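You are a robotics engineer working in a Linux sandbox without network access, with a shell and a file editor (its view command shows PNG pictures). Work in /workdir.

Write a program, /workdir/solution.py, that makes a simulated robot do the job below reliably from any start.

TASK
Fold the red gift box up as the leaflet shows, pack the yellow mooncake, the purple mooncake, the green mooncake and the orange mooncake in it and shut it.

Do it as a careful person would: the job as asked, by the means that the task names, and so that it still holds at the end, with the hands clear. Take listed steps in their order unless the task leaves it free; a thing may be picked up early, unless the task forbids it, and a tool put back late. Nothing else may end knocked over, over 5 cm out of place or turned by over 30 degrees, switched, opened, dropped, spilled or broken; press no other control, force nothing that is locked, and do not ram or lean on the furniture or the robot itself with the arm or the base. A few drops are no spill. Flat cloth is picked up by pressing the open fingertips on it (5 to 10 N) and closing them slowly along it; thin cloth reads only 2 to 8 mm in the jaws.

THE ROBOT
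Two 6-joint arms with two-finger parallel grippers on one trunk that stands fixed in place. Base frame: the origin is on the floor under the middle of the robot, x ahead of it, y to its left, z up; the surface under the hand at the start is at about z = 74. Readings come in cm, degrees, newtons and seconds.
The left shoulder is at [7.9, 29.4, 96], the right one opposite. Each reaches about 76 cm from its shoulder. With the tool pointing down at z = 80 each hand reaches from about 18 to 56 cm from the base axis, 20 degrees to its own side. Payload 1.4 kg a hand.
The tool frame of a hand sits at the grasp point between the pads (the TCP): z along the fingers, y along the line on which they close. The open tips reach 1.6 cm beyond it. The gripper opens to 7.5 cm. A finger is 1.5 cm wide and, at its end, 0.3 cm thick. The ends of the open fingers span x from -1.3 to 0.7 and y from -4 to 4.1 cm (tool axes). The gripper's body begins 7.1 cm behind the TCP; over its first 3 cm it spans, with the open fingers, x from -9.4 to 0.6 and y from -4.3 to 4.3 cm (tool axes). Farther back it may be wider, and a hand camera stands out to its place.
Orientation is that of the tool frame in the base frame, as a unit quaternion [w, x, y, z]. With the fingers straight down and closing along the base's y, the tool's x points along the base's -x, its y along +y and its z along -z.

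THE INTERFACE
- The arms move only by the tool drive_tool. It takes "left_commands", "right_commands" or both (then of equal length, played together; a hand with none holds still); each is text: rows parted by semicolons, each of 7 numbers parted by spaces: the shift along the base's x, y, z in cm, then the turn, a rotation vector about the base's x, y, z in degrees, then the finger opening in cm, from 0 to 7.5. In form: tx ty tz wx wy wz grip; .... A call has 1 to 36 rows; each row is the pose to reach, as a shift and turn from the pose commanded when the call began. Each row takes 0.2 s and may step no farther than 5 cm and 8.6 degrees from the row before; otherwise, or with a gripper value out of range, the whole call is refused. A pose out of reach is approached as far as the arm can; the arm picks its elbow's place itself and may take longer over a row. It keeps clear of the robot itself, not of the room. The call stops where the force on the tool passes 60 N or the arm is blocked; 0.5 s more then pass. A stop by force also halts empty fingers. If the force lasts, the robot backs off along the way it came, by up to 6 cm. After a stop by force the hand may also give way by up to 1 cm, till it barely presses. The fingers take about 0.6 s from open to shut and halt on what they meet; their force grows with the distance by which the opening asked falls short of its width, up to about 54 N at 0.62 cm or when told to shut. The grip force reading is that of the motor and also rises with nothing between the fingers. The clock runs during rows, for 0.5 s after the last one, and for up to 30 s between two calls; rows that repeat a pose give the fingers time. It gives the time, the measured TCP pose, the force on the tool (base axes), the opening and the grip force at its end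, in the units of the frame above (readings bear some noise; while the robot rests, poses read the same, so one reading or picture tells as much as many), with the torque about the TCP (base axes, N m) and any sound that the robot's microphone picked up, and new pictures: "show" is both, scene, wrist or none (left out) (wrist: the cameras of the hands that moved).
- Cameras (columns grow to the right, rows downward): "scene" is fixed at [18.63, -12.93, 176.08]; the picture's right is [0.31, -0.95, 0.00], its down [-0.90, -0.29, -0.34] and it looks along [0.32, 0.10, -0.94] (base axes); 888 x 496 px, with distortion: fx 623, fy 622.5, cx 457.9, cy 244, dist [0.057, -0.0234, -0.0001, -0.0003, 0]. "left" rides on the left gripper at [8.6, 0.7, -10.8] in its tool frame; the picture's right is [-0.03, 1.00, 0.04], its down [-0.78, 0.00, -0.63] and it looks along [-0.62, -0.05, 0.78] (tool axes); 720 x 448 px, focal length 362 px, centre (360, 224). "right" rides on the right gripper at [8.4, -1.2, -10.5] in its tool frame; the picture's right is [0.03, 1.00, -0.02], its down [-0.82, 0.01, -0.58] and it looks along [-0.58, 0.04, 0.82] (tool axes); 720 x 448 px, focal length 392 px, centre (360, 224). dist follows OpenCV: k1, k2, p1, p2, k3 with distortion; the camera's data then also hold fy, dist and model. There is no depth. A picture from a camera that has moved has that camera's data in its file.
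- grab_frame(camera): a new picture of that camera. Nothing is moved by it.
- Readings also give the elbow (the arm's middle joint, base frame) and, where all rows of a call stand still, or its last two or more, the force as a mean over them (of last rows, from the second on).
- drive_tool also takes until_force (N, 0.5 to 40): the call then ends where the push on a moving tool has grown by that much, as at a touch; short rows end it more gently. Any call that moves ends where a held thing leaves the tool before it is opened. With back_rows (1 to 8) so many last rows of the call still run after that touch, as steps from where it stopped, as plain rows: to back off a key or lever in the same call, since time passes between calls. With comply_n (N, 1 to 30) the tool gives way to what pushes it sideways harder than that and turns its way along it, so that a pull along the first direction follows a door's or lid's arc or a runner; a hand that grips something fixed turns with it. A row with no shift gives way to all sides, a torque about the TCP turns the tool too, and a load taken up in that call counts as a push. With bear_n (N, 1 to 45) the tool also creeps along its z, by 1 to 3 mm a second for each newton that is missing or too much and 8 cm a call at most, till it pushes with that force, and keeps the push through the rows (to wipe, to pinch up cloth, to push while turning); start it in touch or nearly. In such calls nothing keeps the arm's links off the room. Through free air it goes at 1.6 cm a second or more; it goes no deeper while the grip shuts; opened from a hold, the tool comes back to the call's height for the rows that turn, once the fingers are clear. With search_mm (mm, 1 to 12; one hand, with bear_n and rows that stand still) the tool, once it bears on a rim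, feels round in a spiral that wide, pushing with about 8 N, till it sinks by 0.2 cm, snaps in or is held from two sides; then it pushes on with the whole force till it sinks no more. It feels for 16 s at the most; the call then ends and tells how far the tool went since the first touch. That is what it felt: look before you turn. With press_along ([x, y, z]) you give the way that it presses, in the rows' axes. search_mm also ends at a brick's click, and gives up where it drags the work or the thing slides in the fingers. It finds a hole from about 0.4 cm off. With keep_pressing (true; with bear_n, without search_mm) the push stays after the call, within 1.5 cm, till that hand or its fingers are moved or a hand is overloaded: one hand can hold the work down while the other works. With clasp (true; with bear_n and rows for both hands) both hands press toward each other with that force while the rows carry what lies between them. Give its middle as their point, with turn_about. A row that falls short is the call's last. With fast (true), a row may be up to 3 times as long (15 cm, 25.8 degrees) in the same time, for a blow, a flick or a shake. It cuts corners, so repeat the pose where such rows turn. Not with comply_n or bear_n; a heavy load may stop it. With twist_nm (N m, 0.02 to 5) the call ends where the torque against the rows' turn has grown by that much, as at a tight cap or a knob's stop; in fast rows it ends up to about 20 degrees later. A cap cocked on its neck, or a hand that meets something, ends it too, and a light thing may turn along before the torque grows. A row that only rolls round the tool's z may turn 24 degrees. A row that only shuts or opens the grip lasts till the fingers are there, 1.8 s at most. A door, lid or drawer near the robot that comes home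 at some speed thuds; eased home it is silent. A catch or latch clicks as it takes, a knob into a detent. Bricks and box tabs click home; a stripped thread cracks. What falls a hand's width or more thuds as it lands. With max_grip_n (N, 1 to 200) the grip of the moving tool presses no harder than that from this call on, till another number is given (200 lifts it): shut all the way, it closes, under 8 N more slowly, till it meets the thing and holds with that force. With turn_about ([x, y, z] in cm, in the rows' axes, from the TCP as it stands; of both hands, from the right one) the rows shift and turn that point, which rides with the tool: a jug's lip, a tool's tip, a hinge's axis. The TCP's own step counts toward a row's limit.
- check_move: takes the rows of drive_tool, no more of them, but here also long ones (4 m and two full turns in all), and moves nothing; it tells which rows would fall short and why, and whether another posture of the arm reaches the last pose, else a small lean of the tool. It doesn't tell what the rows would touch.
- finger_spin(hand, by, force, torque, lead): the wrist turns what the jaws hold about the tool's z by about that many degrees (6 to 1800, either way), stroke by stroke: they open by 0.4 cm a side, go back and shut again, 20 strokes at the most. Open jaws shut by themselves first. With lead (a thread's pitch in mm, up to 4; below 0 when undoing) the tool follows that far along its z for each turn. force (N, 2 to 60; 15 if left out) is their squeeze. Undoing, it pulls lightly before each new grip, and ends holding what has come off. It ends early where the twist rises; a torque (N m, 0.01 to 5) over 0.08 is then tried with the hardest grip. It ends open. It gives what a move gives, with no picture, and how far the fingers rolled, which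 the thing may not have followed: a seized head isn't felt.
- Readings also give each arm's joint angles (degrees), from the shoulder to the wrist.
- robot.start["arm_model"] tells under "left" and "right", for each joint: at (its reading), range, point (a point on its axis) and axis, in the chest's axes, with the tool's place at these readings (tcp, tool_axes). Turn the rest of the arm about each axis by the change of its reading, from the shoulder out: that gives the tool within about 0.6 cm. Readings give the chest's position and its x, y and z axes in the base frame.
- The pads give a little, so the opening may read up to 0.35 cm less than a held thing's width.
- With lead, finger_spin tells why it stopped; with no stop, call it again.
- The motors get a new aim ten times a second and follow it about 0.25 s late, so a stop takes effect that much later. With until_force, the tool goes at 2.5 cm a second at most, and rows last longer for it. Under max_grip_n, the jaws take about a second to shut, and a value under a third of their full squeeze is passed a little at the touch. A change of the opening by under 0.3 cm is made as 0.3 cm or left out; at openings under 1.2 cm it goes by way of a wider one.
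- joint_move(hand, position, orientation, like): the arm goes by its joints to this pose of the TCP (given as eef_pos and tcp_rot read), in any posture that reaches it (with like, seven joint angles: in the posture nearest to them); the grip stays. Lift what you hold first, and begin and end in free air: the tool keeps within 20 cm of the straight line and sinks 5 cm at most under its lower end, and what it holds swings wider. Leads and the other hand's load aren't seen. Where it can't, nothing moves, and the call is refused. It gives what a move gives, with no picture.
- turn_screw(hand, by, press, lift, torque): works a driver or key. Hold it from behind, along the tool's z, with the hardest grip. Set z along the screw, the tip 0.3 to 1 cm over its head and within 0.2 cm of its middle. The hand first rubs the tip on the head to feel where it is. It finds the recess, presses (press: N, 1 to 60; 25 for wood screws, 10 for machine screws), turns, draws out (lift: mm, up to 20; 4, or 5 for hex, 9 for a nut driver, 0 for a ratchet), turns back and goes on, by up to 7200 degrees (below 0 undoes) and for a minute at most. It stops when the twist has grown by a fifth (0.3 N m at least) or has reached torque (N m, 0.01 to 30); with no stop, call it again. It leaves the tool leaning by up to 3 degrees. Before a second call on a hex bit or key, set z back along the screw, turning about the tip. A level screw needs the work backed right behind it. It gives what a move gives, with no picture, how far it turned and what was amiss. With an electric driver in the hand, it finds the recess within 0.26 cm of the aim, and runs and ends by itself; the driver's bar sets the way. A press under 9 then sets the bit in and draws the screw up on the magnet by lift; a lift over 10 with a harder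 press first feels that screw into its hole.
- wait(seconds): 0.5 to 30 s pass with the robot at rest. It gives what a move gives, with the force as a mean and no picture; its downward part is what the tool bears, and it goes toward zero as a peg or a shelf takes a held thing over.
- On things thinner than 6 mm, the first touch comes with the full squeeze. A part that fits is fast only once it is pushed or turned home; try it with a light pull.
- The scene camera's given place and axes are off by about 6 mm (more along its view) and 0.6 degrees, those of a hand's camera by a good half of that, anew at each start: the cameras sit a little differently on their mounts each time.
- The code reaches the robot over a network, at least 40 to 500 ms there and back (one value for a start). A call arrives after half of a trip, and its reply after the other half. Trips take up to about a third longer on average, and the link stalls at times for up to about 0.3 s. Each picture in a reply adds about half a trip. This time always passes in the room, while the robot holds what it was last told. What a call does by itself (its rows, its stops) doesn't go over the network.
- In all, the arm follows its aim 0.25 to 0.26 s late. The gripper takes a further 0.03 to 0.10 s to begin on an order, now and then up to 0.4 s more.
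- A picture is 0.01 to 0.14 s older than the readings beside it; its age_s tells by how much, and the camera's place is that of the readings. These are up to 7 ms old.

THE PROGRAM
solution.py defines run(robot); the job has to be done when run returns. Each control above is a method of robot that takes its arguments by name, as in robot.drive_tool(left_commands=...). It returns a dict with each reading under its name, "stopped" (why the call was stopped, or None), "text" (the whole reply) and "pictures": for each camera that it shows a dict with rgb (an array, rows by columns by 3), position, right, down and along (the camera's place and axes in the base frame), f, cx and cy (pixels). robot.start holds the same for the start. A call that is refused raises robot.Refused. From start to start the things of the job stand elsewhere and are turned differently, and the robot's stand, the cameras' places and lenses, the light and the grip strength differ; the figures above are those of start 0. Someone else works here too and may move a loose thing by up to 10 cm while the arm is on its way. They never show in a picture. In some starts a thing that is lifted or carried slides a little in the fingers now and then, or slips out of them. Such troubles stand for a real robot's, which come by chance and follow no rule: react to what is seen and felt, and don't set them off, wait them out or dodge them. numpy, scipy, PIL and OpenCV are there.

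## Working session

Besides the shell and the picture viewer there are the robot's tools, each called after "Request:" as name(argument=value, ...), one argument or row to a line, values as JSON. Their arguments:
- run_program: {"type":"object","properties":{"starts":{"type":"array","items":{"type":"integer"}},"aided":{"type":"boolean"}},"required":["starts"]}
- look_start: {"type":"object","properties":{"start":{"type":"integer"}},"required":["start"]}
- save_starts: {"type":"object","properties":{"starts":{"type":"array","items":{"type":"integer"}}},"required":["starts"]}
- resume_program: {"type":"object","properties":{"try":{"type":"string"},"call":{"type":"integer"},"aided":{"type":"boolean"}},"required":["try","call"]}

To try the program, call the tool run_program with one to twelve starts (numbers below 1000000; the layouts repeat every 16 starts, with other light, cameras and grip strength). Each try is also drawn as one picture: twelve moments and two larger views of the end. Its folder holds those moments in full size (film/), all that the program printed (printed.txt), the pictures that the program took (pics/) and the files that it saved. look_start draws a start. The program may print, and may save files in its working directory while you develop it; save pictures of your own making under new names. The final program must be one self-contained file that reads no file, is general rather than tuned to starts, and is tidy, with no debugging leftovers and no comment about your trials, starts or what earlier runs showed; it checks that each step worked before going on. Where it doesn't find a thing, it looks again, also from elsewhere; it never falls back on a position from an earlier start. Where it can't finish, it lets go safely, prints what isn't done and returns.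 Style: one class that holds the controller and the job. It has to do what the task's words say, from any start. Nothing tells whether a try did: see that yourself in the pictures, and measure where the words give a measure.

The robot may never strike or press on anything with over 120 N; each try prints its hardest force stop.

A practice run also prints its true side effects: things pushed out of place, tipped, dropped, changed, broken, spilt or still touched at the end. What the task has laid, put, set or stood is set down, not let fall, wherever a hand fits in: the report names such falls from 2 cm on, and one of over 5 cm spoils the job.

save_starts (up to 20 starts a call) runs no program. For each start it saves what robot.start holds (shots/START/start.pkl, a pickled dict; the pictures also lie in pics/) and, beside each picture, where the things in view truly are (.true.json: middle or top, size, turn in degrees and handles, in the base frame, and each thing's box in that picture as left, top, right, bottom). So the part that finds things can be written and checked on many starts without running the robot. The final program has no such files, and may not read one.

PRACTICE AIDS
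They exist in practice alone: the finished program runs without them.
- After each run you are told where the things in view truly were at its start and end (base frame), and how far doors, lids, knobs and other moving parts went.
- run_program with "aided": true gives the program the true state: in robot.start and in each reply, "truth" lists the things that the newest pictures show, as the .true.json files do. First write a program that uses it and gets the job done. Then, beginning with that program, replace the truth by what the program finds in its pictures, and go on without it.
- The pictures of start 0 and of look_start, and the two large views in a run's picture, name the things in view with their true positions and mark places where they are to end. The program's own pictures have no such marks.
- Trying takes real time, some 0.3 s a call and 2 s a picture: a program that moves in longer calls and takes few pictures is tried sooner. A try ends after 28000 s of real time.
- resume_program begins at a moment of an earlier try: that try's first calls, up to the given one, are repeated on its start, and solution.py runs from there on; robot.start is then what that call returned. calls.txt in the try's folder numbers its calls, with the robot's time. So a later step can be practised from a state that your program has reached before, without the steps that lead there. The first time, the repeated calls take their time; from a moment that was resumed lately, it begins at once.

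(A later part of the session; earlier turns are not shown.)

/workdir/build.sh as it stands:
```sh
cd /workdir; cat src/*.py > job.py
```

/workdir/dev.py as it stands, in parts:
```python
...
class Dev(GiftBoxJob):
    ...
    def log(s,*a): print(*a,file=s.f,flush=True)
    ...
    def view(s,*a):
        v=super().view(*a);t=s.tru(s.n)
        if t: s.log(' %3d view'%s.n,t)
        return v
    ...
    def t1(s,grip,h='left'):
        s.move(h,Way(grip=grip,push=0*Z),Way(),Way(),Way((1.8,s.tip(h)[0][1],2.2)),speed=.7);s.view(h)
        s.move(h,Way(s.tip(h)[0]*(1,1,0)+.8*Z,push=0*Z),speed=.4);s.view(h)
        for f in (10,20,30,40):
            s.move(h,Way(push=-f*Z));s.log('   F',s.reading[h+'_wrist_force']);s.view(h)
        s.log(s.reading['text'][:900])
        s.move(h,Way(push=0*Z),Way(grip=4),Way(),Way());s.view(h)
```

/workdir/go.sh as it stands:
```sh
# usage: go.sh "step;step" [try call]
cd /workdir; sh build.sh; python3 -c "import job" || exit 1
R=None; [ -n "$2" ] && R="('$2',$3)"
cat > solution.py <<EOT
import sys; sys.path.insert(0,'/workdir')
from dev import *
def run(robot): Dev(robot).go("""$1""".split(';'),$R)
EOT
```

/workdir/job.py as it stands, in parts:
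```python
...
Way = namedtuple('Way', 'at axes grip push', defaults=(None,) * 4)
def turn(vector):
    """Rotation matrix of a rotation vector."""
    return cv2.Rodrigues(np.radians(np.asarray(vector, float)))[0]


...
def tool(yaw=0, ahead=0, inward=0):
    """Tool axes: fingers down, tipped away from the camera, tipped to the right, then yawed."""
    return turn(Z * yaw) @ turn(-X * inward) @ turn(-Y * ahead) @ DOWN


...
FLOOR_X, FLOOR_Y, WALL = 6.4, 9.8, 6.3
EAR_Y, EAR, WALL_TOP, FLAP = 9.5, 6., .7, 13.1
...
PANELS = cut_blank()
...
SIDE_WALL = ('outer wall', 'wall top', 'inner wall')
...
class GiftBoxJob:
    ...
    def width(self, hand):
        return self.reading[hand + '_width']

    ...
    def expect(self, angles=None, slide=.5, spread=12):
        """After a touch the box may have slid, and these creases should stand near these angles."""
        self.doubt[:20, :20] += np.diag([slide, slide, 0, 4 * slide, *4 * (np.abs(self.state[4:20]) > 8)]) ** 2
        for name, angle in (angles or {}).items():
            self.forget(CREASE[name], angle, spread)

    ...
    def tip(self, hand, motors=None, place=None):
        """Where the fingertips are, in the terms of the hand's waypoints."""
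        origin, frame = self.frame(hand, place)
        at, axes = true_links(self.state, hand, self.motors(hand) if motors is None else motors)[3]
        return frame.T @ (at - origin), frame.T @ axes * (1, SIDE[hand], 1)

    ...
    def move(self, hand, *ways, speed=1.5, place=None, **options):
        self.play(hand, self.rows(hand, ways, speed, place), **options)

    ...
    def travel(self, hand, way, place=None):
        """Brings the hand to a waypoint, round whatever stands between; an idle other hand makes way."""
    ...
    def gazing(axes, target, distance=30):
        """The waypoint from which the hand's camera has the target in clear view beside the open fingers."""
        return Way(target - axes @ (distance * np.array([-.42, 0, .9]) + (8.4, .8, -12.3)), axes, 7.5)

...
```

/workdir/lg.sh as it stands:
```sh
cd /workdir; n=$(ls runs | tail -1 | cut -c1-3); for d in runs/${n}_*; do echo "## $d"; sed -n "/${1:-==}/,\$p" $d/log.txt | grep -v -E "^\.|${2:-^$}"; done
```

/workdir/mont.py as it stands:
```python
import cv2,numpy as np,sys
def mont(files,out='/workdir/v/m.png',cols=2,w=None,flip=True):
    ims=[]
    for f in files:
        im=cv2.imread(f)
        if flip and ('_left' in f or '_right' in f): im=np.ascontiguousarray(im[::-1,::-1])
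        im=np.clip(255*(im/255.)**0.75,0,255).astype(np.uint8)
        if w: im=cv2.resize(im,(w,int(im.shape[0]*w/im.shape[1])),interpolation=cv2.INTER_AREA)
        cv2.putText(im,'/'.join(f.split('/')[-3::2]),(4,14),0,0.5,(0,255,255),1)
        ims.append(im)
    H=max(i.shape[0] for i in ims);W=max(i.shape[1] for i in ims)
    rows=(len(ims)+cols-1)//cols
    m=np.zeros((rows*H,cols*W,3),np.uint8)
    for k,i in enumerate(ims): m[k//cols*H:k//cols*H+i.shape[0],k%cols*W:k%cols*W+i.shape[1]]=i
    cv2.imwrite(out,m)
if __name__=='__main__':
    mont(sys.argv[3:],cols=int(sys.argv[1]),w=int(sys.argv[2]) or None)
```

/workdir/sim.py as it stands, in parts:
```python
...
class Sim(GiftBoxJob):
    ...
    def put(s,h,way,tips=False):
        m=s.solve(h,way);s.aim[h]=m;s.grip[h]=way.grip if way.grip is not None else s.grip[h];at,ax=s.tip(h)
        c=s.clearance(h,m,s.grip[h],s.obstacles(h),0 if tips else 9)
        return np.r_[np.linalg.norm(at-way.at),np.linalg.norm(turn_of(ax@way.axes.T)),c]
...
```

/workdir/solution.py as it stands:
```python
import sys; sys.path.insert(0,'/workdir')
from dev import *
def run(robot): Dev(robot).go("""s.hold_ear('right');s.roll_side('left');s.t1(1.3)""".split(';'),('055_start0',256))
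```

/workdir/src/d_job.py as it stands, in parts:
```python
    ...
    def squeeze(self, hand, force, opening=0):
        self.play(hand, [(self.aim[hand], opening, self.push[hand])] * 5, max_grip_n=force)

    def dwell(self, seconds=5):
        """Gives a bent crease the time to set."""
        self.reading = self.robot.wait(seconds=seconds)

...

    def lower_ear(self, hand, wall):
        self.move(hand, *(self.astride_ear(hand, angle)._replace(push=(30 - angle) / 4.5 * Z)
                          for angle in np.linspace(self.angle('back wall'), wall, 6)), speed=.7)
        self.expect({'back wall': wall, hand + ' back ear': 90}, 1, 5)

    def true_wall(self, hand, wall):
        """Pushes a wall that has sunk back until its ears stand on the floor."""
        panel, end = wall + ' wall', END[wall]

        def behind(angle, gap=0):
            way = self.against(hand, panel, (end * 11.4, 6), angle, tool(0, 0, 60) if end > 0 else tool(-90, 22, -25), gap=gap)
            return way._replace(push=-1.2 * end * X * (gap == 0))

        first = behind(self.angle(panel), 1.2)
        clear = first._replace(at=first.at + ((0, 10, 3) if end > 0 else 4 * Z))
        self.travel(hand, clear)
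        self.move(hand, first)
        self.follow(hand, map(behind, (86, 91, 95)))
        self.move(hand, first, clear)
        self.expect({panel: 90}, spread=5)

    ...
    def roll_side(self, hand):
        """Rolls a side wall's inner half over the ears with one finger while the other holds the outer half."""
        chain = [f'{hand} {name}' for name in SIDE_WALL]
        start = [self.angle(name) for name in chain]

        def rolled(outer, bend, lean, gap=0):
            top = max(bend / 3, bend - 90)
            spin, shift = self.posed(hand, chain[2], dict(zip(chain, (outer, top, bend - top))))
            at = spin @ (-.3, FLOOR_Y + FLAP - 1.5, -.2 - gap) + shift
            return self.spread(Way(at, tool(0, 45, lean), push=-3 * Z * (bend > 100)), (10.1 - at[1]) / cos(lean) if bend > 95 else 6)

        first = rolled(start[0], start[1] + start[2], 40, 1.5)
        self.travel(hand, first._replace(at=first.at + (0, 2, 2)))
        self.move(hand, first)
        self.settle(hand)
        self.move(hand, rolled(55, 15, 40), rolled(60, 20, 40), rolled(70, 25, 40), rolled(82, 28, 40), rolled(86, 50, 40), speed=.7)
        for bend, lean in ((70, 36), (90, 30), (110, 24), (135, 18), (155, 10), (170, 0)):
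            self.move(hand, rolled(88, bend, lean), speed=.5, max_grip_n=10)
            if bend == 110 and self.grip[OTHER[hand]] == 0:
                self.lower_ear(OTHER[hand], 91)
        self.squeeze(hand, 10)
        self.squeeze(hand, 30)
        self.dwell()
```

```bash
cd /workdir && python3 - <<'E'
s=open('src/d_job.py').read()
s=s.replace("at = spin @ (-.3, FLOOR_Y + FLAP - 1.5, -.2 - gap) + shift","at = spin @ (np.interp(bend, (30, 110), (.5, 2.8)), FLOOR_Y + FLAP - 1.5, -.2 - gap) + shift")
s=s.replace("""        self.squeeze(hand, 30)
        self.dwell()
""","""        self.squeeze(hand, 30)
""")
s=s.replace("push=(30 - angle) / 4.5 * Z","push=(30 - angle) / 6 * Z")
open('src/d_job.py','w').write(s)
s=open('dev.py').read()
i=s.index("    def t1(")
s=s[:i]+'''    def t1(s,grip,h='left',fs=(5,12,20,28,36)):
        s.move(h,Way(grip=grip,push=0*Z),Way(),Way());s.view(h)
        at,ax=s.tip(h);heel=np.array([.6,0,-8.7]);e=at+ax@heel;e[2]=6.6;s.log('heel',e)
        for f in fs:
            a=tool(0,47+.36*f)
            s.move(h,Way(e-a@heel,a,push=-f*Z),speed=.5);at,ax=s.tip(h);s.log('   F',s.reading[h+'_wrist_force'],at+ax@heel);s.view(h)
        s.squeeze(h,15);s.view(h)
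        s.log(s.reading['text'][:900])
        a=tool(0,47)
        s.move(h,Way(e-a@heel+.5*Z,a,push=0*Z),Way(grip=4),Way(),Way());s.view(h);s.view('scene')
'''
open('dev.py','w').write(s)
E
sh go.sh "s.roll_side('left');s.t1(1.3)" 060_start0 267; grep -n "^31[5-9]" runs/060_start0/calls.txt | cut -c1-100; head -5 runs/060_start0/calls.txt | cut -c1-200
```

```text
1 3.4 s drive_tool
2 5.6 s drive_tool
3 5.7 s grab_frame
4 8.2 s drive_tool
5 8.3 s grab_frame
```

Request:
resume_program(
  try="060_start0",
  call=267,
  aided=true,
)

```text
start 0: the program ran to its end; ended at 564 s after 26 calls; force stops 0; side effects: moon box right front ear is still touched; moon box right back ear is still touched; moon box left side is still touched; moon box left inner is still touched; moon box left roll is still touched; picture: runs/061_start0/film.png
truly, at the start (base frame, cm): red gift box middle [41.1, 4.8, 74.2], turned -88.0 degrees; yellow mooncake middle [48.2, 31.4, 75.2], turned -49.0 degrees; red gift box inside top [41.5, 4.8, 74.3], turned -88.0 degrees; purple mooncake middle [59.1, -26.0, 75.2], turned -62.0 degrees; green mooncake middle [50.6, 41.9, 75.2], turned 158.0 degrees; orange mooncake middle [30.7, -20.9, 75.2], turned 83.0 degrees; red gift box right front ear middle [32.0, -7.8, 74.2], turned to -0.0 degrees (shut 90.0, open 0.0); red gift box front wall middle [31.6, 4.5, 74.2], turned to 0.0 degrees (shut 90.0, open 0.0); red gift box left front ear middle [31.3, 16.9, 74.2], turned to -0.0 degrees (shut 90.0, open 0.0); red gift box left wall top middle [40.6, 21.3, 74.2], turned to 0.0 degrees (shut 90.0, open 0.0); red gift box left outer wall middle [40.7, 17.8, 74.2], turned to 0.0 degrees (shut 90.0, open 0.0);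 red gift box left inner wall middle [40.5, 24.7, 74.2], turned to 0.0 degrees (shut 90.0, open 0.0); red gift box right outer wall middle [41.5, -8.2, 74.2], turned to 0.0 degrees (shut 90.0, open 0.0); red gift box right wall top middle [41.6, -11.7, 74.2], turned to 0.0 degrees (shut 90.0, open 0.0); red gift box right inner wall middle [41.7, -15.1, 74.2], turned to 0.0 degrees (shut 90.0, open 0.0); red gift box left back ear middle [50.1, 17.4, 74.2], turned to 0.0 degrees (shut 90.0, open 0.0)
truly, at the end (base frame, cm): red gift box middle [45.1, 1.7, 74.2], turned -102.0 degrees; yellow mooncake middle [48.2, 31.4, 75.2], turned -49.0 degrees; purple mooncake middle [58.6, -20.9, 75.2], turned -62.0 degrees; green mooncake middle [50.6, 41.9, 75.2], turned 158.0 degrees; red gift box left inner wall middle [47.0, 10.6, 77.7], turned to 113.4 degrees (shut 90.0, open 0.0); red gift box left outer wall middle [47.1, 11.4, 77.4], turned to 90.0 degrees (shut 90.0, open 0.0); red gift box right back ear middle [47.0, -8.5, 77.6], turned to 86.8 degrees (shut 90.0, open 0.0); red gift box left wall top middle [47.1, 11.1, 80.7], turned to 62.4 degrees (shut 90.0, open 0.0); red gift box right outer wall middle [42.5, -11.0, 74.3], turned to 0.5 degrees (shut 90.0, open 0.0); red gift box right front ear middle [39.7, -7.1, 77.2], turned to 85.2 degrees (shut 90.0, open 0.0); red gift box left front ear middle [43.7, 11.8, 77.1], turned to 89.6 degrees (shut 90.0, open 0.0); red gift box right wall top middle [41.8, -14.4, 74.4], turned to 0.2 degrees (shut 90.0, open 0.0); red gift box right inner wall middle [41.1, -17.5, 75.5], turned to 20.7 degrees (shut 90.0, open 0.0); red gift box back wall middle [51.8, 0.4, 77.4], turned to 82.8 degrees (shut 90.0, open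 0.0); red gift box left lid wing middle [54.2, 11.0, 86.9], turned to 25.9 degrees (shut 90.0, open 0.0); red gift box right lid wing middle [50.7, -10.6, 86.9], turned to 0.1 degrees (shut 90.0, open 0.0)
truly, parts that move: red gift box right front ear turns from 90 (shut) to 0 (open) degrees: -0 at the start, -0 to 88.8 on the way, 85.2 at the end; red gift box front wall turns from 90 (shut) to 0 (open) degrees: 0 at the start, 0 to 90.3 on the way, 90.3 at the end; red gift box left front ear turns from 90 (shut) to 0 (open) degrees: -0 at the start, -0 to 90 on the way, 89.6 at the end; red gift box left wall top turns from 90 (shut) to 0 (open) degrees: 0 at the start, 0 to 62.5 on the way, 62.4 at the end; red gift box left outer wall turns from 90 (shut) to 0 (open) degrees: 0 at the start, 0 to 90.4 on the way, 90 at the end; red gift box left inner wall turns from 90 (shut) to 0 (open) degrees: 0 at the start, 0 to 129 on the way, 113.4 at the end; red gift box right outer wall turns from 90 (shut) to 0 (open) degrees: 0 at the start, 0 to 0.6 on the way, 0.5 at the end; red gift box right wall top turns from 90 (shut) to 0 (open) degrees: 0 at the start, 0 to 0.2 on the way, 0.2 at the end
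```

```bash
cd /workdir && sh lg.sh == "settle|follow" | cut -c1-400
```

```text
## runs/061_start0
== s.roll_side('left') from call 267 t 526.6
 269 roll_side l 0.1,20.0,6.6 e -0.4,-0.3,-0.3 w6.0   
 274 roll_side l 1.8,9.6,9.1 e 0.7,0.3,0.4 w6.0   liw=31 lwt=7 low=90 lbe=91 lfe=90
 275 roll_side l 2.7,8.5,8.3 e 1.0,0.4,0.9 w6.0   liw=42 lwt=13
 276 roll_side l 3.6,7.9,7.3 e 1.4,0.2,1.2 w6.0   liw=57
 277 roll_side l 2.7,7.9,4.2 e -0.1,0.3,-0.6 w5.4   liw=102
 278 lower_ear r 2.3,9.8,2.3 e -0.1,0.3,-0.1 w0.2   box(45.0 1.8 74.4 -11 t2) rbe=86 liw=114 low=87
 279 roll_side l 2.6,7.8,3.5 e -0.2,-0.2,0.1 w4.5   bw=79 liw=125 lwt=4
 280 roll_side l 2.8,7.9,3.1 e -0.0,-0.7,0.6 w4.0   liw=129 lwt=7 low=90
 281 roll_side l 3.0,8.0,2.9 e 0.2,-1.1,0.7 w3.8   rfe=87 liw=127 lwt=16
 282 squeeze l 3.0,8.1,2.7 e 0.2,-1.0,0.6 w3.6   liw=124 lwt=21
 283 squeeze l 3.0,9.1,2.5 e 0.2,0.0,0.4 w1.4   box(45.1 1.7 74.2 -12 t0) lwt=47
== s.t1(1.3) from call 283 t 554.7
 284 t1 l 3.1,9.1,2.6 e 0.3,0.1,0.4 w1.4   
 285 view lwt=49
heel [-3.5  9.1  6.6]
   !! {'stopped': 'stopped in row 2 (left hand): the held thing left the tool; the commanded pose is now the measured one'}
 287 t1 l 3.2,9.2,1.6 e -0.2,0.1,0.3 w1.3   liw=120 lwt=55
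   F [-4.7, 1.3, 15.9] [-3.6  9.2  7.1]
 289 t1 l 3.2,9.1,1.6 e -0.5,0.1,-0.1 w1.3   liw=117 lwt=59
   F [-3.7, 0.6, 23.2] [-3.8  9.1  6.8]
 291 t1 l 2.7,9.3,0.9 e -1.2,0.2,-1.1 w1.3  table:0.5 liw=115 lwt=62
   F [-1.2, -2.4, 29.4] [-4.3  9.3  6.1]
   !! {'stopped': 'stopped in row 3 (left hand): the arm was blocked; the commanded pose is now the measured one', 'stops so far': 1}
 293 t1 l 3.3,9.2,2.2 e 0.0,0.0,0.0 w1.3  table:0.0 
EXC Unfinished('the left hand was stopped: stopped in row 3 (left hand): the arm was blocked; the commanded pose is now the measured one') [('t1', 77), ('move', 731), ('play', 43), ('play', 692)]
```

```bash
cd /workdir && python3 - <<'E'
s=open('src/d_job.py').read()
old=s[s.index("    def lower_ear("):s.index("    def true_wall(")]
new='''    def lower_ear(self, hand, wall):
        """Turns the back wall to an angle by the ear that the hand holds."""
        (at, axes), hinge, start = self.tip(hand), PANELS['back wall'].pivot, self.angle('back wall')
        for angle in np.linspace(start, wall, 3)[1:]:
            spin = turn(Y * (start - angle))
            self.move(hand, Way(hinge + spin @ (at - hinge), spin @ axes, 0, (30 - angle) / 7 * Z), speed=.5)
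        self.expect({'back wall': wall, hand + ' back ear': 90}, 1, 5)

'''
s=s.replace(old,new)
open('src/d_job.py','w').write(s)
s=open('dev.py').read()
s+='''    def t2(s,h='left'):
        s.log(s.reading['text'][:1200]);s.log([k for k in s.reading])
        s.view('right');s.view('scene')
        for g in (1.5,2.2,3):
            s.move(h,Way(grip=g,push=0*Z),Way(),Way());s.view(h)
        s.squeeze(h,10);s.squeeze(h,30)
'''
open('dev.py','w').write(s)
E
sh go.sh "s.roll_side('left');s.t2();s.t1(1.3,fs=(5,12,18,23))" 060_start0 267
```

```text
(no output)
```

Request:
resume_program(
  try="060_start0",
  call=267,
  aided=true,
)

```text
start 0: the program ran to its end; ended at 574 s after 39 calls; force stops 0; side effects: moon box right back ear is still touched; moon box left inner is still touched; moon box right front ear is still touched; picture: runs/062_start0/film.png
truly, at the start (base frame, cm): red gift box middle [41.1, 4.8, 74.2], turned -88.0 degrees; yellow mooncake middle [48.2, 31.4, 75.2], turned -49.0 degrees; red gift box inside top [41.5, 4.8, 74.3], turned -88.0 degrees; purple mooncake middle [59.1, -26.0, 75.2], turned -62.0 degrees; green mooncake middle [50.6, 41.9, 75.2], turned 158.0 degrees; orange mooncake middle [30.7, -20.9, 75.2], turned 83.0 degrees; red gift box right front ear middle [32.0, -7.8, 74.2], turned to -0.0 degrees (shut 90.0, open 0.0); red gift box front wall middle [31.6, 4.5, 74.2], turned to 0.0 degrees (shut 90.0, open 0.0); red gift box left front ear middle [31.3, 16.9, 74.2], turned to -0.0 degrees (shut 90.0, open 0.0); red gift box left wall top middle [40.6, 21.3, 74.2], turned to 0.0 degrees (shut 90.0, open 0.0); red gift box left outer wall middle [40.7, 17.8, 74.2], turned to 0.0 degrees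 (shut 90.0, open 0.0); red gift box left inner wall middle [40.5, 24.7, 74.2], turned to 0.0 degrees (shut 90.0, open 0.0); red gift box right outer wall middle [41.5, -8.2, 74.2], turned to 0.0 degrees (shut 90.0, open 0.0); red gift box right wall top middle [41.6, -11.7, 74.2], turned to 0.0 degrees (shut 90.0, open 0.0); red gift box right inner wall middle [41.7, -15.1, 74.2], turned to 0.0 degrees (shut 90.0, open 0.0); red gift box left back ear middle [50.1, 17.4, 74.2], turned to 0.0 degrees (shut 90.0, open 0.0)
truly, at the end (base frame, cm): red gift box middle [45.2, 1.7, 74.2], turned -99.0 degrees; yellow mooncake middle [48.2, 31.4, 75.2], turned -49.0 degrees; purple mooncake middle [58.6, -20.9, 75.2], turned -62.0 degrees; green mooncake middle [50.6, 41.9, 75.2], turned 158.0 degrees; red gift box left outer wall middle [46.8, 11.4, 77.4], turned to 89.7 degrees (shut 90.0, open 0.0); red gift box left inner wall middle [46.5, 9.6, 78.0], turned to 90.8 degrees (shut 90.0, open 0.0); red gift box right back ear middle [47.2, -8.3, 77.1], turned to 88.2 degrees (shut 90.0, open 0.0); red gift box left wall top middle [46.7, 11.1, 80.6], turned to 64.7 degrees (shut 90.0, open 0.0); red gift box right outer wall middle [43.2, -11.1, 74.2], turned to 0.2 degrees (shut 90.0, open 0.0); red gift box right front ear middle [40.3, -7.2, 77.2], turned to 88.2 degrees (shut 90.0, open 0.0); red gift box left front ear middle [43.3, 11.6, 77.2], turned to 89.6 degrees (shut 90.0, open 0.0); red gift box right wall top middle [42.7, -14.6, 74.2], turned to 0.2 degrees (shut 90.0, open 0.0); red gift box back wall middle [51.5, 0.7, 77.4], turned to 91.3 degrees (shut 90.0, open 0.0); red gift box right inner wall middle [42.1, -17.8, 75.3], turned to 20.7 degrees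 (shut 90.0, open 0.0); red gift box left lid wing middle [52.9, 11.7, 86.9], turned to 6.5 degrees (shut 90.0, open 0.0); red gift box right lid wing middle [49.7, -10.2, 86.9], turned to 0.1 degrees (shut 90.0, open 0.0)
truly, parts that move: red gift box right front ear turns from 90 (shut) to 0 (open) degrees: -0 at the start, -0 to 88.7 on the way, 88.2 at the end; red gift box front wall turns from 90 (shut) to 0 (open) degrees: 0 at the start, 0 to 90.3 on the way, 90.3 at the end; red gift box left front ear turns from 90 (shut) to 0 (open) degrees: -0 at the start, -0 to 90.1 on the way, 89.6 at the end; red gift box left wall top turns from 90 (shut) to 0 (open) degrees: 0 at the start, 0 to 69.7 on the way, 64.7 at the end; red gift box left outer wall turns from 90 (shut) to 0 (open) degrees: 0 at the start, 0 to 90.6 on the way, 89.7 at the end; red gift box left inner wall turns from 90 (shut) to 0 (open) degrees: 0 at the start, 0 to 140.2 on the way, 90.8 at the end; red gift box right outer wall turns from 90 (shut) to 0 (open) degrees: 0 at the start, 0 to 0.2 on the way, 0.2 at the end; red gift box right wall top turns from 90 (shut) to 0 (open) degrees: 0 at the start, 0 to 0.2 on the way, 0.2 at the end
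```

```bash
cd /workdir && sh lg.sh == "settle|follow" | cut -c1-1400
```

```text
## runs/062_start0
== s.roll_side('left') from call 267 t 526.6
 269 roll_side l 0.3,20.0,6.8 e -0.2,-0.3,-0.1 w6.0   
 271 roll_side l 1.7,9.4,9.1 e 0.6,0.1,0.5 w6.0   liw=32 lwt=8 low=90 lbe=91 lfe=90
 272 roll_side l 2.6,8.1,8.3 e 0.9,0.0,1.0 w6.0   liw=44 lwt=13
 273 roll_side l 3.5,7.5,7.6 e 1.3,-0.2,1.6 w6.0   liw=56
 274 roll_side l 2.9,7.6,4.6 e 0.1,0.0,-0.2 w5.4   liw=97
 275 lower_ear r 3.0,9.5,1.8 e 0.1,0.1,-0.2 w0.2   liw=100
 276 lower_ear r 2.4,9.6,1.1 e -0.3,0.2,-0.3 w0.2   liw=105 lwt=10 low=88 llw=-3
 277 roll_side l 2.5,7.9,3.0 e -0.3,-0.1,-0.4 w4.5   bw=92 liw=124
 278 roll_side l 2.5,8.4,2.2 e -0.3,-0.1,-0.4 w3.0   liw=140 lwt=12 low=90
 279 roll_side l 2.5,8.7,1.9 e -0.3,-0.4,-0.3 w2.4   liw=135 lwt=25
 280 squeeze l 2.5,8.7,1.8 e -0.3,-0.3,-0.3 w2.2   liw=132 lwt=30
 281 squeeze l 2.5,9.3,1.7 e -0.3,0.2,-0.4 w1.0   liw=126 lwt=52
== s.t2() from call 281 t 551.8
t: 551.8
left_eef_pos: [48.3, 10.37, 77.45]
left_tcp_rot: [0.386, 0.076, 0.919, 0.001]
left_wrist_force: [-1.8, 1.4, 2.7]
left_mean force: [-1.68, 1.92, 3.79]
left_torque: [-0.26, 0.06, -0.08]
left_width: 0.99
left_gripper_force: 25.1
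left_joint angles: [30.0, 36.5, 0.0, 118.0, -17.0, 107.8, 13.5]
left_elbow: [21.3, 21.2, 117.19]
right_eef_pos: [44.76, -7.79, 76.3]
right_tcp_rot: [0.419, 0.062, 0.906, -0.016]
right_wrist_force: [-0.3, -0.3, 14.7]
right_mean force: [0.39, 0.43, 14.26]
right_torque: [0.06, 1.05, 0.03]
right_width: 0.21
right_gripper_force: 53.9
right_joint angles: [38.6, 37.5, 0.0, 121.9, -19.3, 122.3, 34.4]
right_elbow: [20.08, -18.68, 116.9]
left joints allow a turn about the tool's z of: [130.0, -100.0]
chest position: [-0.02, 0.01, 96.01]
chest axes: [[1.0, 0.0, 0.0002], [0.0, 1.0, -0.0001], [-0.0002, 0.0001, 1.0]]
['stopped', 'text', 't', 'left_eef_pos', 'left_tcp_rot', 'left_wrist_force', 'left_mean force', 'left_torque', 'left_width', 'left_gripper_force', 'left_joint angles', 'left_elbow', 'right_eef_pos', 'right_tcp_rot', 'right_wrist_force', 'right_mean force', 'right_torque', 'right_width', 'right_gripper_force', 'right_joint angles', 'right_elbow', "left joints allow a turn about the tool's z of", 'chest position', 'chest axes', 'truth', 'pictures']
 284 t2 l 2.5,9.1,1.8 e -0.3,0.0,-0.4 w1.5   liw=121
 286 t2 l 2.5,8.9,1.8 e -0.3,-0.2,-0.3 w2.2   lwt=47
 288 t2 l 2.5,8.9,1.8 e -0.3,-0.2,-0.3 w3.0   liw=117 lwt=45
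 290 squeeze l 2.6,9.3,1.9 e -0.2,0.2,-0.3 w1.2   liw=124 lwt=51
 291 squeeze l 2.6,9.3,1.9 e -0.2,0.3,-0.3 w0.9   liw=122 lwt=57 llw=-1
== s.t1(1.3,fs=(5,12,18,23)) from call 291 t 561.4
 292 t1 l 2.5,9.3,1.8 e -0.3,0.2,-0.3 w1.3   lwt=54
heel [-4.   9.1  6.6]
 294 t1 l 2.7,9.3,1.8 e -0.3,0.2,0.4 w1.3   liw=116 lwt=60
   F [-3.9, 2.2, 13.9] [-4.2  9.1  7. ]
 296 t1 l 2.7,9.1,1.8 e -0.5,0.0,0.1 w1.3   liw=113 lwt=63
   F [-0.4, -0.7, 20.9] [-4.5  9.1  6.8]
 298 t1 l 2.2,9.2,1.1 e -1.2,0.2,-0.8 w1.3   liw=107 lwt=70 llw=6
   F [1.5, -1.6, 26.0] [-4.9  9.1  6.2]
 300 t1 l 2.1,9.2,0.9 e -1.5,0.1,-1.2 w1.3  table:0.3 
   F [0.3, -1.6, 31.4] [-5.1  9.1  5.9]
 302 squeeze l 2.2,9.2,1.0 e -1.4,0.1,-1.1 w1.2  table:0.3 rbe=88
t: 570.2
left_eef_pos: [47.76, 10.33, 76.52]
left_tcp_rot: [0.442, 0.075, 0.894, -0.005]
left_wrist_force: [1.9, 0.7, 33.8]
left_mean force: [1.1, -0.17, 33.04]
left_torque: [0.04, 2.38, 0.1]
left_width: 1.17
left_gripper_force: 13.1
left_joint angles: [31.3, 38.1, 0.0, 125.5, -33.2, 110.2, 12.3]
left_elbow: [21.6, 20.51, 116.8]
right_eef_pos: [44.77, -7.8, 76.29]
right_tcp_rot: [0.42, 0.062, 0.905, -0.015]
right_wrist_force: [0.8, 0.2, 14.3]
right_mean force: [1.19, 0.49, 12.45]
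right_torque: [0.08, 0.99, -0.11]
right_width: 0.21
right_gripper_force: 54.5
right_joint angles: [38.6, 37.6, 0.0, 122.0, -19.6, 122.4, 34.4]
right_elbow: [20.2, -18.71, 116.9]
left joints allow a turn about the tool's z of: [130.0, -110.0]
chest position: [-0.05, -0.01, 96.01]
chest axes: [[1.0, 0.0, 0.0006], [0.0, 1.0, 0.0001], [-0.0006, -0.0001, 1.0]]
 304 t1 l 3.2,8.8,2.3 e 0.4,-0.3,0.7 w4.0   liw=91 lwt=65
```

```bash
cd /workdir && python3 - <<'E'
s=open('dev.py').read()
i=s.index("    def t1(")
s=s[:i]+'''    def t1(s,f,grip=1.3,h='left'):
        s.move(h,Way(grip=grip,push=0*Z),Way(),Way())
        heel=np.array([.6,0,-8.7]);e=np.array([-4,9.3,6.6])
        a=tool(0,48+.45*f)
        s.move(h,Way(e-a@heel,a,push=-f*Z),speed=.5);at,ax=s.tip(h);s.log('   F',s.reading[h+'_wrist_force'],s.reading[h+'_torque'],at+ax@heel);s.view(h)
        s.dwell(5);s.view(h)
        s.squeeze(h,55);s.view(h)
        s.dwell(3);s.view(h)
        a=tool(0,47)
        s.move(h,Way(e-a@heel+.3*Z,a,push=0*Z));s.view(h)
'''
open('dev.py','w').write(s)
E
sh go.sh "s.t1(16);s.t1(22);s.t1(25);s.move('left',Way(grip=3),Way(),Way());s.view('left')" 062_start0 281
```

```text
(no output)
```

Request:
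resume_program(
  try="062_start0",
  call=281,
  aided=true,
)

```text
start 0: the program ran to its end; ended at 609 s after 35 calls; force stops 0; side effects: moon box right back ear is still touched; moon box left inner is still touched; moon box right front ear is still touched; picture: runs/063_start0/film.png
truly, at the start (base frame, cm): red gift box middle [41.1, 4.8, 74.2], turned -88.0 degrees; yellow mooncake middle [48.2, 31.4, 75.2], turned -49.0 degrees; red gift box inside top [41.5, 4.8, 74.3], turned -88.0 degrees; purple mooncake middle [59.1, -26.0, 75.2], turned -62.0 degrees; green mooncake middle [50.6, 41.9, 75.2], turned 158.0 degrees; orange mooncake middle [30.7, -20.9, 75.2], turned 83.0 degrees; red gift box right front ear middle [32.0, -7.8, 74.2], turned to -0.0 degrees (shut 90.0, open 0.0); red gift box front wall middle [31.6, 4.5, 74.2], turned to 0.0 degrees (shut 90.0, open 0.0); red gift box left front ear middle [31.3, 16.9, 74.2], turned to -0.0 degrees (shut 90.0, open 0.0); red gift box left wall top middle [40.6, 21.3, 74.2], turned to 0.0 degrees (shut 90.0, open 0.0); red gift box left outer wall middle [40.7, 17.8, 74.2], turned to 0.0 degrees (shut 90.0, open 0.0); red gift box left inner wall middle [40.5, 24.7, 74.2], turned to 0.0 degrees (shut 90.0, open 0.0); red gift box right outer wall middle [41.5, -8.2, 74.2], turned to 0.0 degrees (shut 90.0, open 0.0); red gift box right wall top middle [41.6, -11.7, 74.2], turned to 0.0 degrees (shut 90.0, open 0.0); red gift box right inner wall middle [41.7, -15.1, 74.2], turned to 0.0 degrees (shut 90.0, open 0.0); red gift box left back ear middle [50.1, 17.4, 74.2], turned to 0.0 degrees (shut 90.0, open 0.0)
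truly, at the end (base frame, cm): red gift box middle [45.4, 1.6, 74.2], turned -100.0 degrees; yellow mooncake middle [48.2, 31.4, 75.2], turned -49.0 degrees; purple mooncake middle [58.6, -20.9, 75.2], turned -62.0 degrees; green mooncake middle [50.6, 41.9, 75.2], turned 158.0 degrees; red gift box left outer wall middle [47.1, 11.3, 77.4], turned to 89.7 degrees (shut 90.0, open 0.0); red gift box left inner wall middle [46.9, 9.9, 77.8], turned to 100.6 degrees (shut 90.0, open 0.0); red gift box right back ear middle [47.2, -8.5, 77.2], turned to 88.0 degrees (shut 90.0, open 0.0); red gift box left wall top middle [47.1, 11.0, 80.6], turned to 64.8 degrees (shut 90.0, open 0.0); red gift box right outer wall middle [43.2, -11.2, 74.2], turned to 0.0 degrees (shut 90.0, open 0.0); red gift box right front ear middle [40.3, -7.3, 77.2], turned to 87.3 degrees (shut 90.0, open 0.0); red gift box left front ear middle [43.6, 11.5, 77.2], turned to 89.6 degrees (shut 90.0, open 0.0); red gift box right wall top middle [42.6, -14.7, 74.2], turned to 0.2 degrees (shut 90.0, open 0.0); red gift box left lid wing middle [53.2, 11.4, 86.9], turned to 6.8 degrees (shut 90.0, open 0.0); red gift box right inner wall middle [42.1, -17.9, 75.3], turned to 20.6 degrees (shut 90.0, open 0.0); red gift box back wall middle [51.7, 0.5, 77.4], turned to 91.1 degrees (shut 90.0, open 0.0); red gift box right lid wing middle [49.7, -10.4, 86.9], turned to 0.1 degrees (shut 90.0, open 0.0)
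truly, parts that move: red gift box right front ear turns from 90 (shut) to 0 (open) degrees: -0 at the start, -0 to 88.7 on the way, 87.3 at the end; red gift box front wall turns from 90 (shut) to 0 (open) degrees: 0 at the start, 0 to 90.3 on the way, 90.3 at the end; red gift box left front ear turns from 90 (shut) to 0 (open) degrees: -0 at the start, -0 to 90.1 on the way, 89.6 at the end; red gift box left wall top turns from 90 (shut) to 0 (open) degrees: 0 at the start, 0 to 70.5 on the way, 64.8 at the end; red gift box left outer wall turns from 90 (shut) to 0 (open) degrees: 0 at the start, 0 to 90.6 on the way, 89.7 at the end; red gift box left inner wall turns from 90 (shut) to 0 (open) degrees: 0 at the start, 0 to 140.2 on the way, 100.6 at the end; red gift box right outer wall turns from 90 (shut) to 0 (open) degrees: 0 at the start, 0 to 0.1 on the way, 0 at the end; red gift box right wall top turns from 90 (shut) to 0 (open) degrees: 0 at the start, 0 to 0.2 on the way, 0.2 at the end
```

```bash
cd /workdir && sh lg.sh == "settle|follow" | cut -c1-400
```

```text
## runs/063_start0
== s.t1(16) from call 281 t 551.8
 282 t1 l 2.5,9.2,1.8 e -0.3,0.2,-0.4 w1.4   liw=123
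 283 t1 l 2.4,9.2,1.7 e -1.1,-0.1,-0.4 w1.3  table:0.3 liw=113 lwt=63
   F [-1.8, -0.1, 24.6] [0.35, 1.53, 0.38] [-4.9  9.2  6.5]
 286 view liw=106 lwt=70 llw=6
 287 squeeze l 2.4,9.4,1.7 e -1.1,0.1,-0.4 w0.9  table:0.3 liw=112
 291 t1 l 3.2,9.5,2.5 e 0.4,0.2,1.1 w0.9   lwt=68
== s.t1(22) from call 292 t 568.5
 293 t1 l 3.2,9.4,2.5 e 0.5,0.1,1.1 w1.3   lwt=65
 294 t1 l 1.8,9.3,1.2 e -1.9,-0.0,-1.3 w1.3  table:-0.1 liw=108 lwt=70
   F [-2.5, 2.0, 33.1] [-0.09, 1.8, -0.19] [-5.5  9.4  5.9]
 298 squeeze l 1.8,9.3,1.2 e -1.9,-0.0,-1.3 w0.9  table:-0.1 liw=112 rbe=88 lwt=68
 302 t1 l 3.1,9.3,2.6 e 0.4,0.0,1.2 w0.9  table:0.2 box(45.4 1.6 74.2 -10 t0)
== s.t1(25) from call 303 t 587.0
 304 t1 l 3.1,9.3,2.6 e 0.4,0.0,1.2 w1.3   lwt=65
 305 t1 l 1.8,9.2,1.2 e -1.9,-0.1,-1.4 w1.3  table:-0.3 liw=107 lwt=70
   F [-2.7, 1.0, 36.4] [0.13, 1.92, 0.06] [-5.5  9.3  5.9]
 309 squeeze l 1.8,9.2,1.2 e -1.9,-0.1,-1.4 w0.9  table:-0.3 liw=110
 313 t1 l 3.1,9.3,2.7 e 0.3,0.0,1.3 w0.9  table:-0.0 
== s.move('left',Way(grip=3),Way(),Way()) from call 314 t 605.9
 315 <module> l 3.1,9.3,2.7 e 0.3,0.0,1.3 w3.0   liw=101 lwt=65
== s.view('left') from call 315 t 608.9
```

```bash
cd /workdir && ls runs/055_start0/pics | grep png | tr '\n' ' '; ls runs/017_start0/pics | grep png | tr '\n' ' '; python3 mont.py 2 720 runs/060_start0/pics/315_left.png $(ls runs/055_start0/pics/*right.png | tail -1)
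```

```text
211_scene.png 229_right.png 230_scene.png 257_left.png 258_scene.png 276_left.png 277_scene.png 289_left.png 290_right.png 291_scene.png 300_left.png 301_scene.png 000_left.png 000_right.png 000_scene.png 004_left.png 006_left.png 008_left.png 011_left.png 015_right.png 017_right.png 019_right.png 022_right.png 025_scene.png 036_left.png 037_right.png 038_scene.png 047_right.png 050_left.png 051_right.png 052_scene.png 066_left.png 067_right.png 068_scene.png 
```

View /workdir/v/m.png

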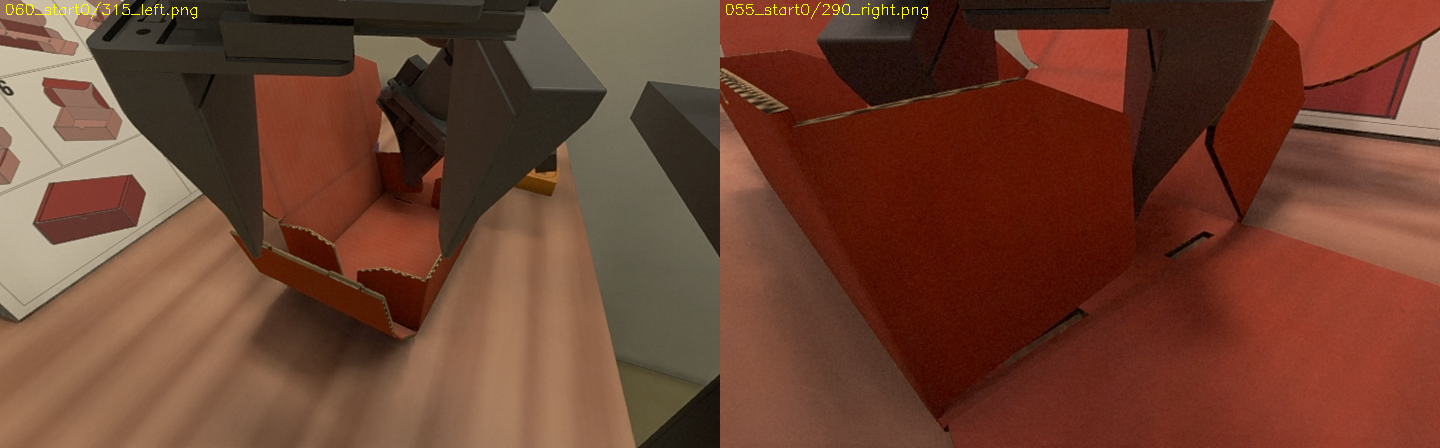

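```bash
cd /workdir && python3 - <<'E'
s=open('dev.py').read()
i=s.index("    def t1(")
s=s[:i]+'''    def t1(s,f,grip=1.5,h='left'):
        s.move(h,Way(grip=grip,push=0*Z),Way(),Way())
        heel=np.array([.6,0,-8.7]);e=np.array([-3.5,9.3,6.6])
        a=tool(0,48+.45*f)
        s.move(h,Way(e-a@heel,a,push=-f*Z),speed=.5)
    def t2(s,h='right'):
        s.move(h,Way(push=0*Z),Way(grip=3),Way());at,ax=s.tip(h);s.move(h,Way(at-6*ax[:,2]))
        s.travel(h,s.gazing(tool(-80,35),np.array([0,-9,1.]),24))
    def t3(s):
        s.dwell(3);s.view('right');s.view('left');s.log([s.T['left '+n]['now'] for n in SIDE_WALL],s.width('left'))
'''
open('dev.py','w').write(s)
E
sh go.sh "s.t1(18);s.t2();s.t3();s.squeeze('left',6);s.t3();s.squeeze('left',12);s.t3();s.squeeze('left',18);s.t3();s.squeeze('left',25);s.t3();s.squeeze('left',35);s.t3();s.squeeze('left',8);s.t3();s.squeeze('left',55);s.t3();s.squeeze('left',4);s.t3()" 062_start0 281
```

```text
(no output)
```

Request:
resume_program(
  try="062_start0",
  call=281,
  aided=true,
)

```text
start 0: the program ran to its end; ended at 559 s after 4 calls; force stops 0; side effects: moon box left side is still touched; moon box left inner is still touched; moon box left roll is still touched; picture: runs/064_start0/film.png
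truly, at the start (base frame, cm): red gift box middle [41.1, 4.8, 74.2], turned -88.0 degrees; yellow mooncake middle [48.2, 31.4, 75.2], turned -49.0 degrees; red gift box inside top [41.5, 4.8, 74.3], turned -88.0 degrees; purple mooncake middle [59.1, -26.0, 75.2], turned -62.0 degrees; green mooncake middle [50.6, 41.9, 75.2], turned 158.0 degrees; orange mooncake middle [30.7, -20.9, 75.2], turned 83.0 degrees; red gift box right front ear middle [32.0, -7.8, 74.2], turned to -0.0 degrees (shut 90.0, open 0.0); red gift box front wall middle [31.6, 4.5, 74.2], turned to 0.0 degrees (shut 90.0, open 0.0); red gift box left front ear middle [31.3, 16.9, 74.2], turned to -0.0 degrees (shut 90.0, open 0.0); red gift box left wall top middle [40.6, 21.3, 74.2], turned to 0.0 degrees (shut 90.0, open 0.0); red gift box left outer wall middle [40.7, 17.8, 74.2], turned to 0.0 degrees (shut 90.0, open 0.0); red gift box left inner wall middle [40.5, 24.7, 74.2], turned to 0.0 degrees (shut 90.0, open 0.0); red gift box right outer wall middle [41.5, -8.2, 74.2], turned to 0.0 degrees (shut 90.0, open 0.0); red gift box right wall top middle [41.6, -11.7, 74.2], turned to 0.0 degrees (shut 90.0, open 0.0); red gift box right inner wall middle [41.7, -15.1, 74.2], turned to 0.0 degrees (shut 90.0, open 0.0); red gift box left back ear middle [50.1, 17.4, 74.2], turned to 0.0 degrees (shut 90.0, open 0.0)
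truly, at the end (base frame, cm): red gift box middle [45.2, 1.7, 74.2], turned -99.0 degrees; yellow mooncake middle [48.2, 31.4, 75.2], turned -49.0 degrees; red gift box inside top [45.6, 1.6, 74.3], turned -99.0 degrees; purple mooncake middle [58.6, -20.9, 75.2], turned -62.0 degrees; green mooncake middle [50.6, 41.9, 75.2], turned 158.0 degrees; orange mooncake middle [30.7, -20.9, 75.2], turned 83.0 degrees; red gift box left inner wall middle [46.6, 10.4, 77.6], turned to 100.7 degrees (shut 90.0, open 0.0); red gift box left outer wall middle [46.8, 11.4, 77.4], turned to 89.4 degrees (shut 90.0, open 0.0); red gift box right front ear middle [40.2, -7.4, 77.2], turned to 83.6 degrees (shut 90.0, open 0.0); red gift box left wall top middle [46.7, 11.1, 80.6], turned to 72.5 degrees (shut 90.0, open 0.0); red gift box left front ear middle [43.2, 11.6, 77.2], turned to 89.6 degrees (shut 90.0, open 0.0); red gift box right back ear middle [47.1, -8.4, 77.1], turned to 87.1 degrees (shut 90.0, open 0.0); red gift box right outer wall middle [43.2, -11.1, 74.2], turned to 0.0 degrees (shut 90.0, open 0.0); red gift box right wall top middle [42.6, -14.6, 74.2], turned to 0.2 degrees (shut 90.0, open 0.0); red gift box left lid wing middle [52.9, 11.7, 86.9], turned to 6.5 degrees (shut 90.0, open 0.0); red gift box back wall middle [51.5, 0.7, 77.4], turned to 91.3 degrees (shut 90.0, open 0.0)
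truly, parts that move: red gift box right front ear turns from 90 (shut) to 0 (open) degrees: -0 at the start, -0 to 88.5 on the way, 83.6 at the end; red gift box front wall turns from 90 (shut) to 0 (open) degrees: 0 at the start, 0 to 90.3 on the way, 90.3 at the end; red gift box left front ear turns from 90 (shut) to 0 (open) degrees: -0 at the start, -0 to 90 on the way, 89.6 at the end; red gift box left wall top turns from 90 (shut) to 0 (open) degrees: 0 at the start, 0 to 72.5 on the way, 72.5 at the end; red gift box left outer wall turns from 90 (shut) to 0 (open) degrees: 0 at the start, 0 to 90.6 on the way, 89.4 at the end; red gift box left inner wall turns from 90 (shut) to 0 (open) degrees: 0 at the start, 0 to 125.7 on the way, 100.7 at the end; red gift box right outer wall turns from 90 (shut) to 0 (open) degrees: 0 at the start, 0 to 0 on the way, 0 at the end; red gift box right wall top turns from 90 (shut) to 0 (open) degrees: 0 at the start, 0 to 0.2 on the way, 0.2 at the end
```

```bash
cd /workdir && sh lg.sh == "settle|follow|==" | cut -c1-400; ls runs/064_start0/pics | grep right.png | tr '\n' ' '
```

```text
## runs/064_start0
 282 t1 l 2.5,9.1,1.8 e -0.3,0.1,-0.4 w1.5   liw=121
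 283 t1 l 2.1,9.4,1.0 e -2.0,0.1,-1.2 w1.5  table:0.2 liw=101 lwt=72 llw=6
 284 t2 r 2.8,9.7,1.4 e 0.0,0.3,0.0 w3.0   rbe=87 rfe=84
 285 t2 r -1.8,9.7,5.4 e 0.1,-0.0,0.2 w3.0   
EXC Unfinished('the right hand has no free way') [('t2', 79), ('travel', 786)]ls: cannot access 'runs/064_start0/pics': No such file or directory
```

```bash
cd /workdir && cat > t9.py <<'E'
from sim import *
s=Sim((45.2,1.5,74,-9),bw=91,fw=91,fe=87,be=87,llw=5,low=90,lwt=70,liw=110,riw=21)
print(s.put('left',Way(np.array([2.1,9.4,1.5]),tool(0,52),1.2)))
o=[]
for yaw in (-40,-60,-80,-100):
  for ah in (20,30,40,50):
    for inw in (-15,0,15):
      for d in (24,28,32):
        r=s.put('right',s.gazing(tool(yaw,ah,inw),np.array([0,-9,1.]),d))
        if r[0]<.5 and r[2:6].min()>1: o.append((d,yaw,ah,inw,r))
for x in sorted(o,key=lambda x:x[:4])[:25]: print(*x)
E
python3 t9.py
```

```text
[ 0.   0.  35.6 -0.4  0.6 14.  28.1]
24 -100 40 -15 [ 0.   0.   2.2  2.3  9.1 14.1 26.9]
24 -80 50 -15 [ 0.   0.   3.1  2.7  5.2 14.5 30.4]
24 -80 50 0 [ 0.   0.   3.   2.5  5.3 14.2 27.3]
24 -60 50 15 [ 0.   0.   1.9  3.1  5.1 14.2 27.1]
28 -100 30 -15 [ 0.   0.   1.6  4.  15.  14.6 27.7]
28 -100 40 -15 [ 0.   0.   5.2  2.8 10.8 14.7 26.3]
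28 -100 50 -15 [ 0.   0.   8.   1.5  6.2 14.4 24.4]
28 -80 40 -15 [ 0.   0.   3.4  7.3 10.8 15.1 31.7]
28 -80 40 0 [ 0.   0.   2.6  3.8 11.1 14.7 26.8]
28 -80 50 -15 [ 0.   0.   6.6  4.3  6.2 14.5 31.4]
28 -80 50 0 [ 0.   0.   6.   3.9  6.4 14.8 27.8]
28 -60 40 15 [ 0.   0.   1.9  3.5 10.7 14.1 26.9]
28 -60 50 -15 [ 0.   0.   3.1  6.1  6.2  9.  35.5]
28 -60 50 0 [ 0.   0.   3.9  5.1  6.4 10.5 32.4]
28 -60 50 15 [ 0.   0.   4.7  4.3  6.1 12.  28.8]
28 -40 50 15 [ 0.   0.   3.   5.5  6.1  5.1 33.8]
32 -100 20 -15 [ 0.   0.   1.1  5.9 20.4 14.8 28.9]
32 -100 30 -15 [ 0.   0.   4.4  4.6 17.2 15.1 27.7]
32 -100 40 -15 [ 0.   0.   8.1  3.3 12.4 15.1 25.6]
32 -100 50 -15 [ 0.   0.  11.7  1.9  7.2 14.8 23.5]
32 -80 30 -15 [ 0.   0.   2.7 10.1 17.2 15.  33. ]
32 -80 30 0 [ 0.   0.   2.3  4.  17.8 14.8 26.3]
32 -80 40 -15 [ 0.   0.   6.4  9.1 12.4 14.1 32.7]
32 -80 40 0 [ 0.   0.   6.   4.7 12.8 15.3 27.1]
32 -80 50 -15 [ 0.   0.  10.   4.9  7.2 14.1 32.3]
```

```bash
cd /workdir && sed -i 's/s.gazing(tool(-80,35),np.array(\[0,-9,1.\]),24)/s.gazing(tool(-80,42,-15),np.array([0,-9,1.]),28)/' dev.py
sh go.sh "s.t1(18);s.t2();s.t3();s.squeeze('left',6);s.t3();s.squeeze('left',12);s.t3();s.squeeze('left',18);s.t3();s.squeeze('left',25);s.t3();s.squeeze('left',35);s.t3();s.squeeze('left',8);s.t3();s.squeeze('left',55);s.t3();s.squeeze('left',4);s.t3()" 062_start0 281
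```

```text
(no output)
```

Request:
resume_program(
  try="062_start0",
  call=281,
  aided=true,
)

```text
start 0: the program ran to its end; ended at 612 s after 40 calls; force stops 0; side effects: moon box left side is still touched; moon box left inner is still touched; moon box left roll is still touched; picture: runs/065_start0/film.png
truly, at the start (base frame, cm): red gift box middle [41.1, 4.8, 74.2], turned -88.0 degrees; yellow mooncake middle [48.2, 31.4, 75.2], turned -49.0 degrees; red gift box inside top [41.5, 4.8, 74.3], turned -88.0 degrees; purple mooncake middle [59.1, -26.0, 75.2], turned -62.0 degrees; green mooncake middle [50.6, 41.9, 75.2], turned 158.0 degrees; orange mooncake middle [30.7, -20.9, 75.2], turned 83.0 degrees; red gift box right front ear middle [32.0, -7.8, 74.2], turned to -0.0 degrees (shut 90.0, open 0.0); red gift box front wall middle [31.6, 4.5, 74.2], turned to 0.0 degrees (shut 90.0, open 0.0); red gift box left front ear middle [31.3, 16.9, 74.2], turned to -0.0 degrees (shut 90.0, open 0.0); red gift box left wall top middle [40.6, 21.3, 74.2], turned to 0.0 degrees (shut 90.0, open 0.0); red gift box left outer wall middle [40.7, 17.8, 74.2], turned to 0.0 degrees (shut 90.0, open 0.0); red gift box left inner wall middle [40.5, 24.7, 74.2], turned to 0.0 degrees (shut 90.0, open 0.0); red gift box right outer wall middle [41.5, -8.2, 74.2], turned to 0.0 degrees (shut 90.0, open 0.0); red gift box right wall top middle [41.6, -11.7, 74.2], turned to 0.0 degrees (shut 90.0, open 0.0); red gift box right inner wall middle [41.7, -15.1, 74.2], turned to 0.0 degrees (shut 90.0, open 0.0); red gift box left back ear middle [50.1, 17.4, 74.2], turned to 0.0 degrees (shut 90.0, open 0.0)
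truly, at the end (base frame, cm): red gift box middle [45.2, 1.7, 74.2], turned -100.0 degrees; yellow mooncake middle [48.2, 31.4, 75.2], turned -49.0 degrees; red gift box inside top [45.5, 1.6, 74.3], turned -100.0 degrees; purple mooncake middle [58.6, -20.9, 75.2], turned -62.0 degrees; green mooncake middle [50.6, 41.9, 75.2], turned 158.0 degrees; orange mooncake middle [30.7, -20.9, 75.2], turned 83.0 degrees; red gift box left back ear middle [50.4, 10.4, 77.4], turned to 89.6 degrees (shut 90.0, open 0.0); red gift box left inner wall middle [46.7, 10.7, 77.5], turned to 99.6 degrees (shut 90.0, open 0.0); red gift box left outer wall middle [46.8, 11.4, 77.4], turned to 90.0 degrees (shut 90.0, open 0.0); red gift box left wall top middle [46.8, 11.0, 80.5], turned to 80.7 degrees (shut 90.0, open 0.0); red gift box left front ear middle [43.3, 11.6, 77.2], turned to 89.6 degrees (shut 90.0, open 0.0); red gift box front wall middle [38.9, 2.8, 77.3], turned to 90.3 degrees (shut 90.0, open 0.0); red gift box right front ear middle [39.9, -7.5, 77.2], turned to 80.8 degrees (shut 90.0, open 0.0); red gift box back wall middle [51.6, 0.5, 77.4], turned to 87.0 degrees (shut 90.0, open 0.0); red gift box left lid wing middle [53.9, 11.4, 86.9], turned to 6.5 degrees (shut 90.0, open 0.0); red gift box right back ear middle [47.1, -8.5, 77.4], turned to 87.0 degrees (shut 90.0, open 0.0)
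truly, parts that move: red gift box right front ear turns from 90 (shut) to 0 (open) degrees: -0 at the start, -0 to 88.5 on the way, 80.8 at the end; red gift box front wall turns from 90 (shut) to 0 (open) degrees: 0 at the start, 0 to 90.4 on the way, 90.3 at the end; red gift box left front ear turns from 90 (shut) to 0 (open) degrees: -0 at the start, -0 to 90 on the way, 89.6 at the end; red gift box left wall top turns from 90 (shut) to 0 (open) degrees: 0 at the start, 0 to 80.7 on the way, 80.7 at the end; red gift box left outer wall turns from 90 (shut) to 0 (open) degrees: 0 at the start, 0 to 90.6 on the way, 90 at the end; red gift box left inner wall turns from 90 (shut) to 0 (open) degrees: 0 at the start, 0 to 125.7 on the way, 99.6 at the end; red gift box right outer wall turns from 90 (shut) to 0 (open) degrees: 0 at the start, 0 to 0 on the way, 0 at the end; red gift box right wall top turns from 90 (shut) to 0 (open) degrees: 0 at the start, 0 to 0.2 on the way, 0.2 at the end
```

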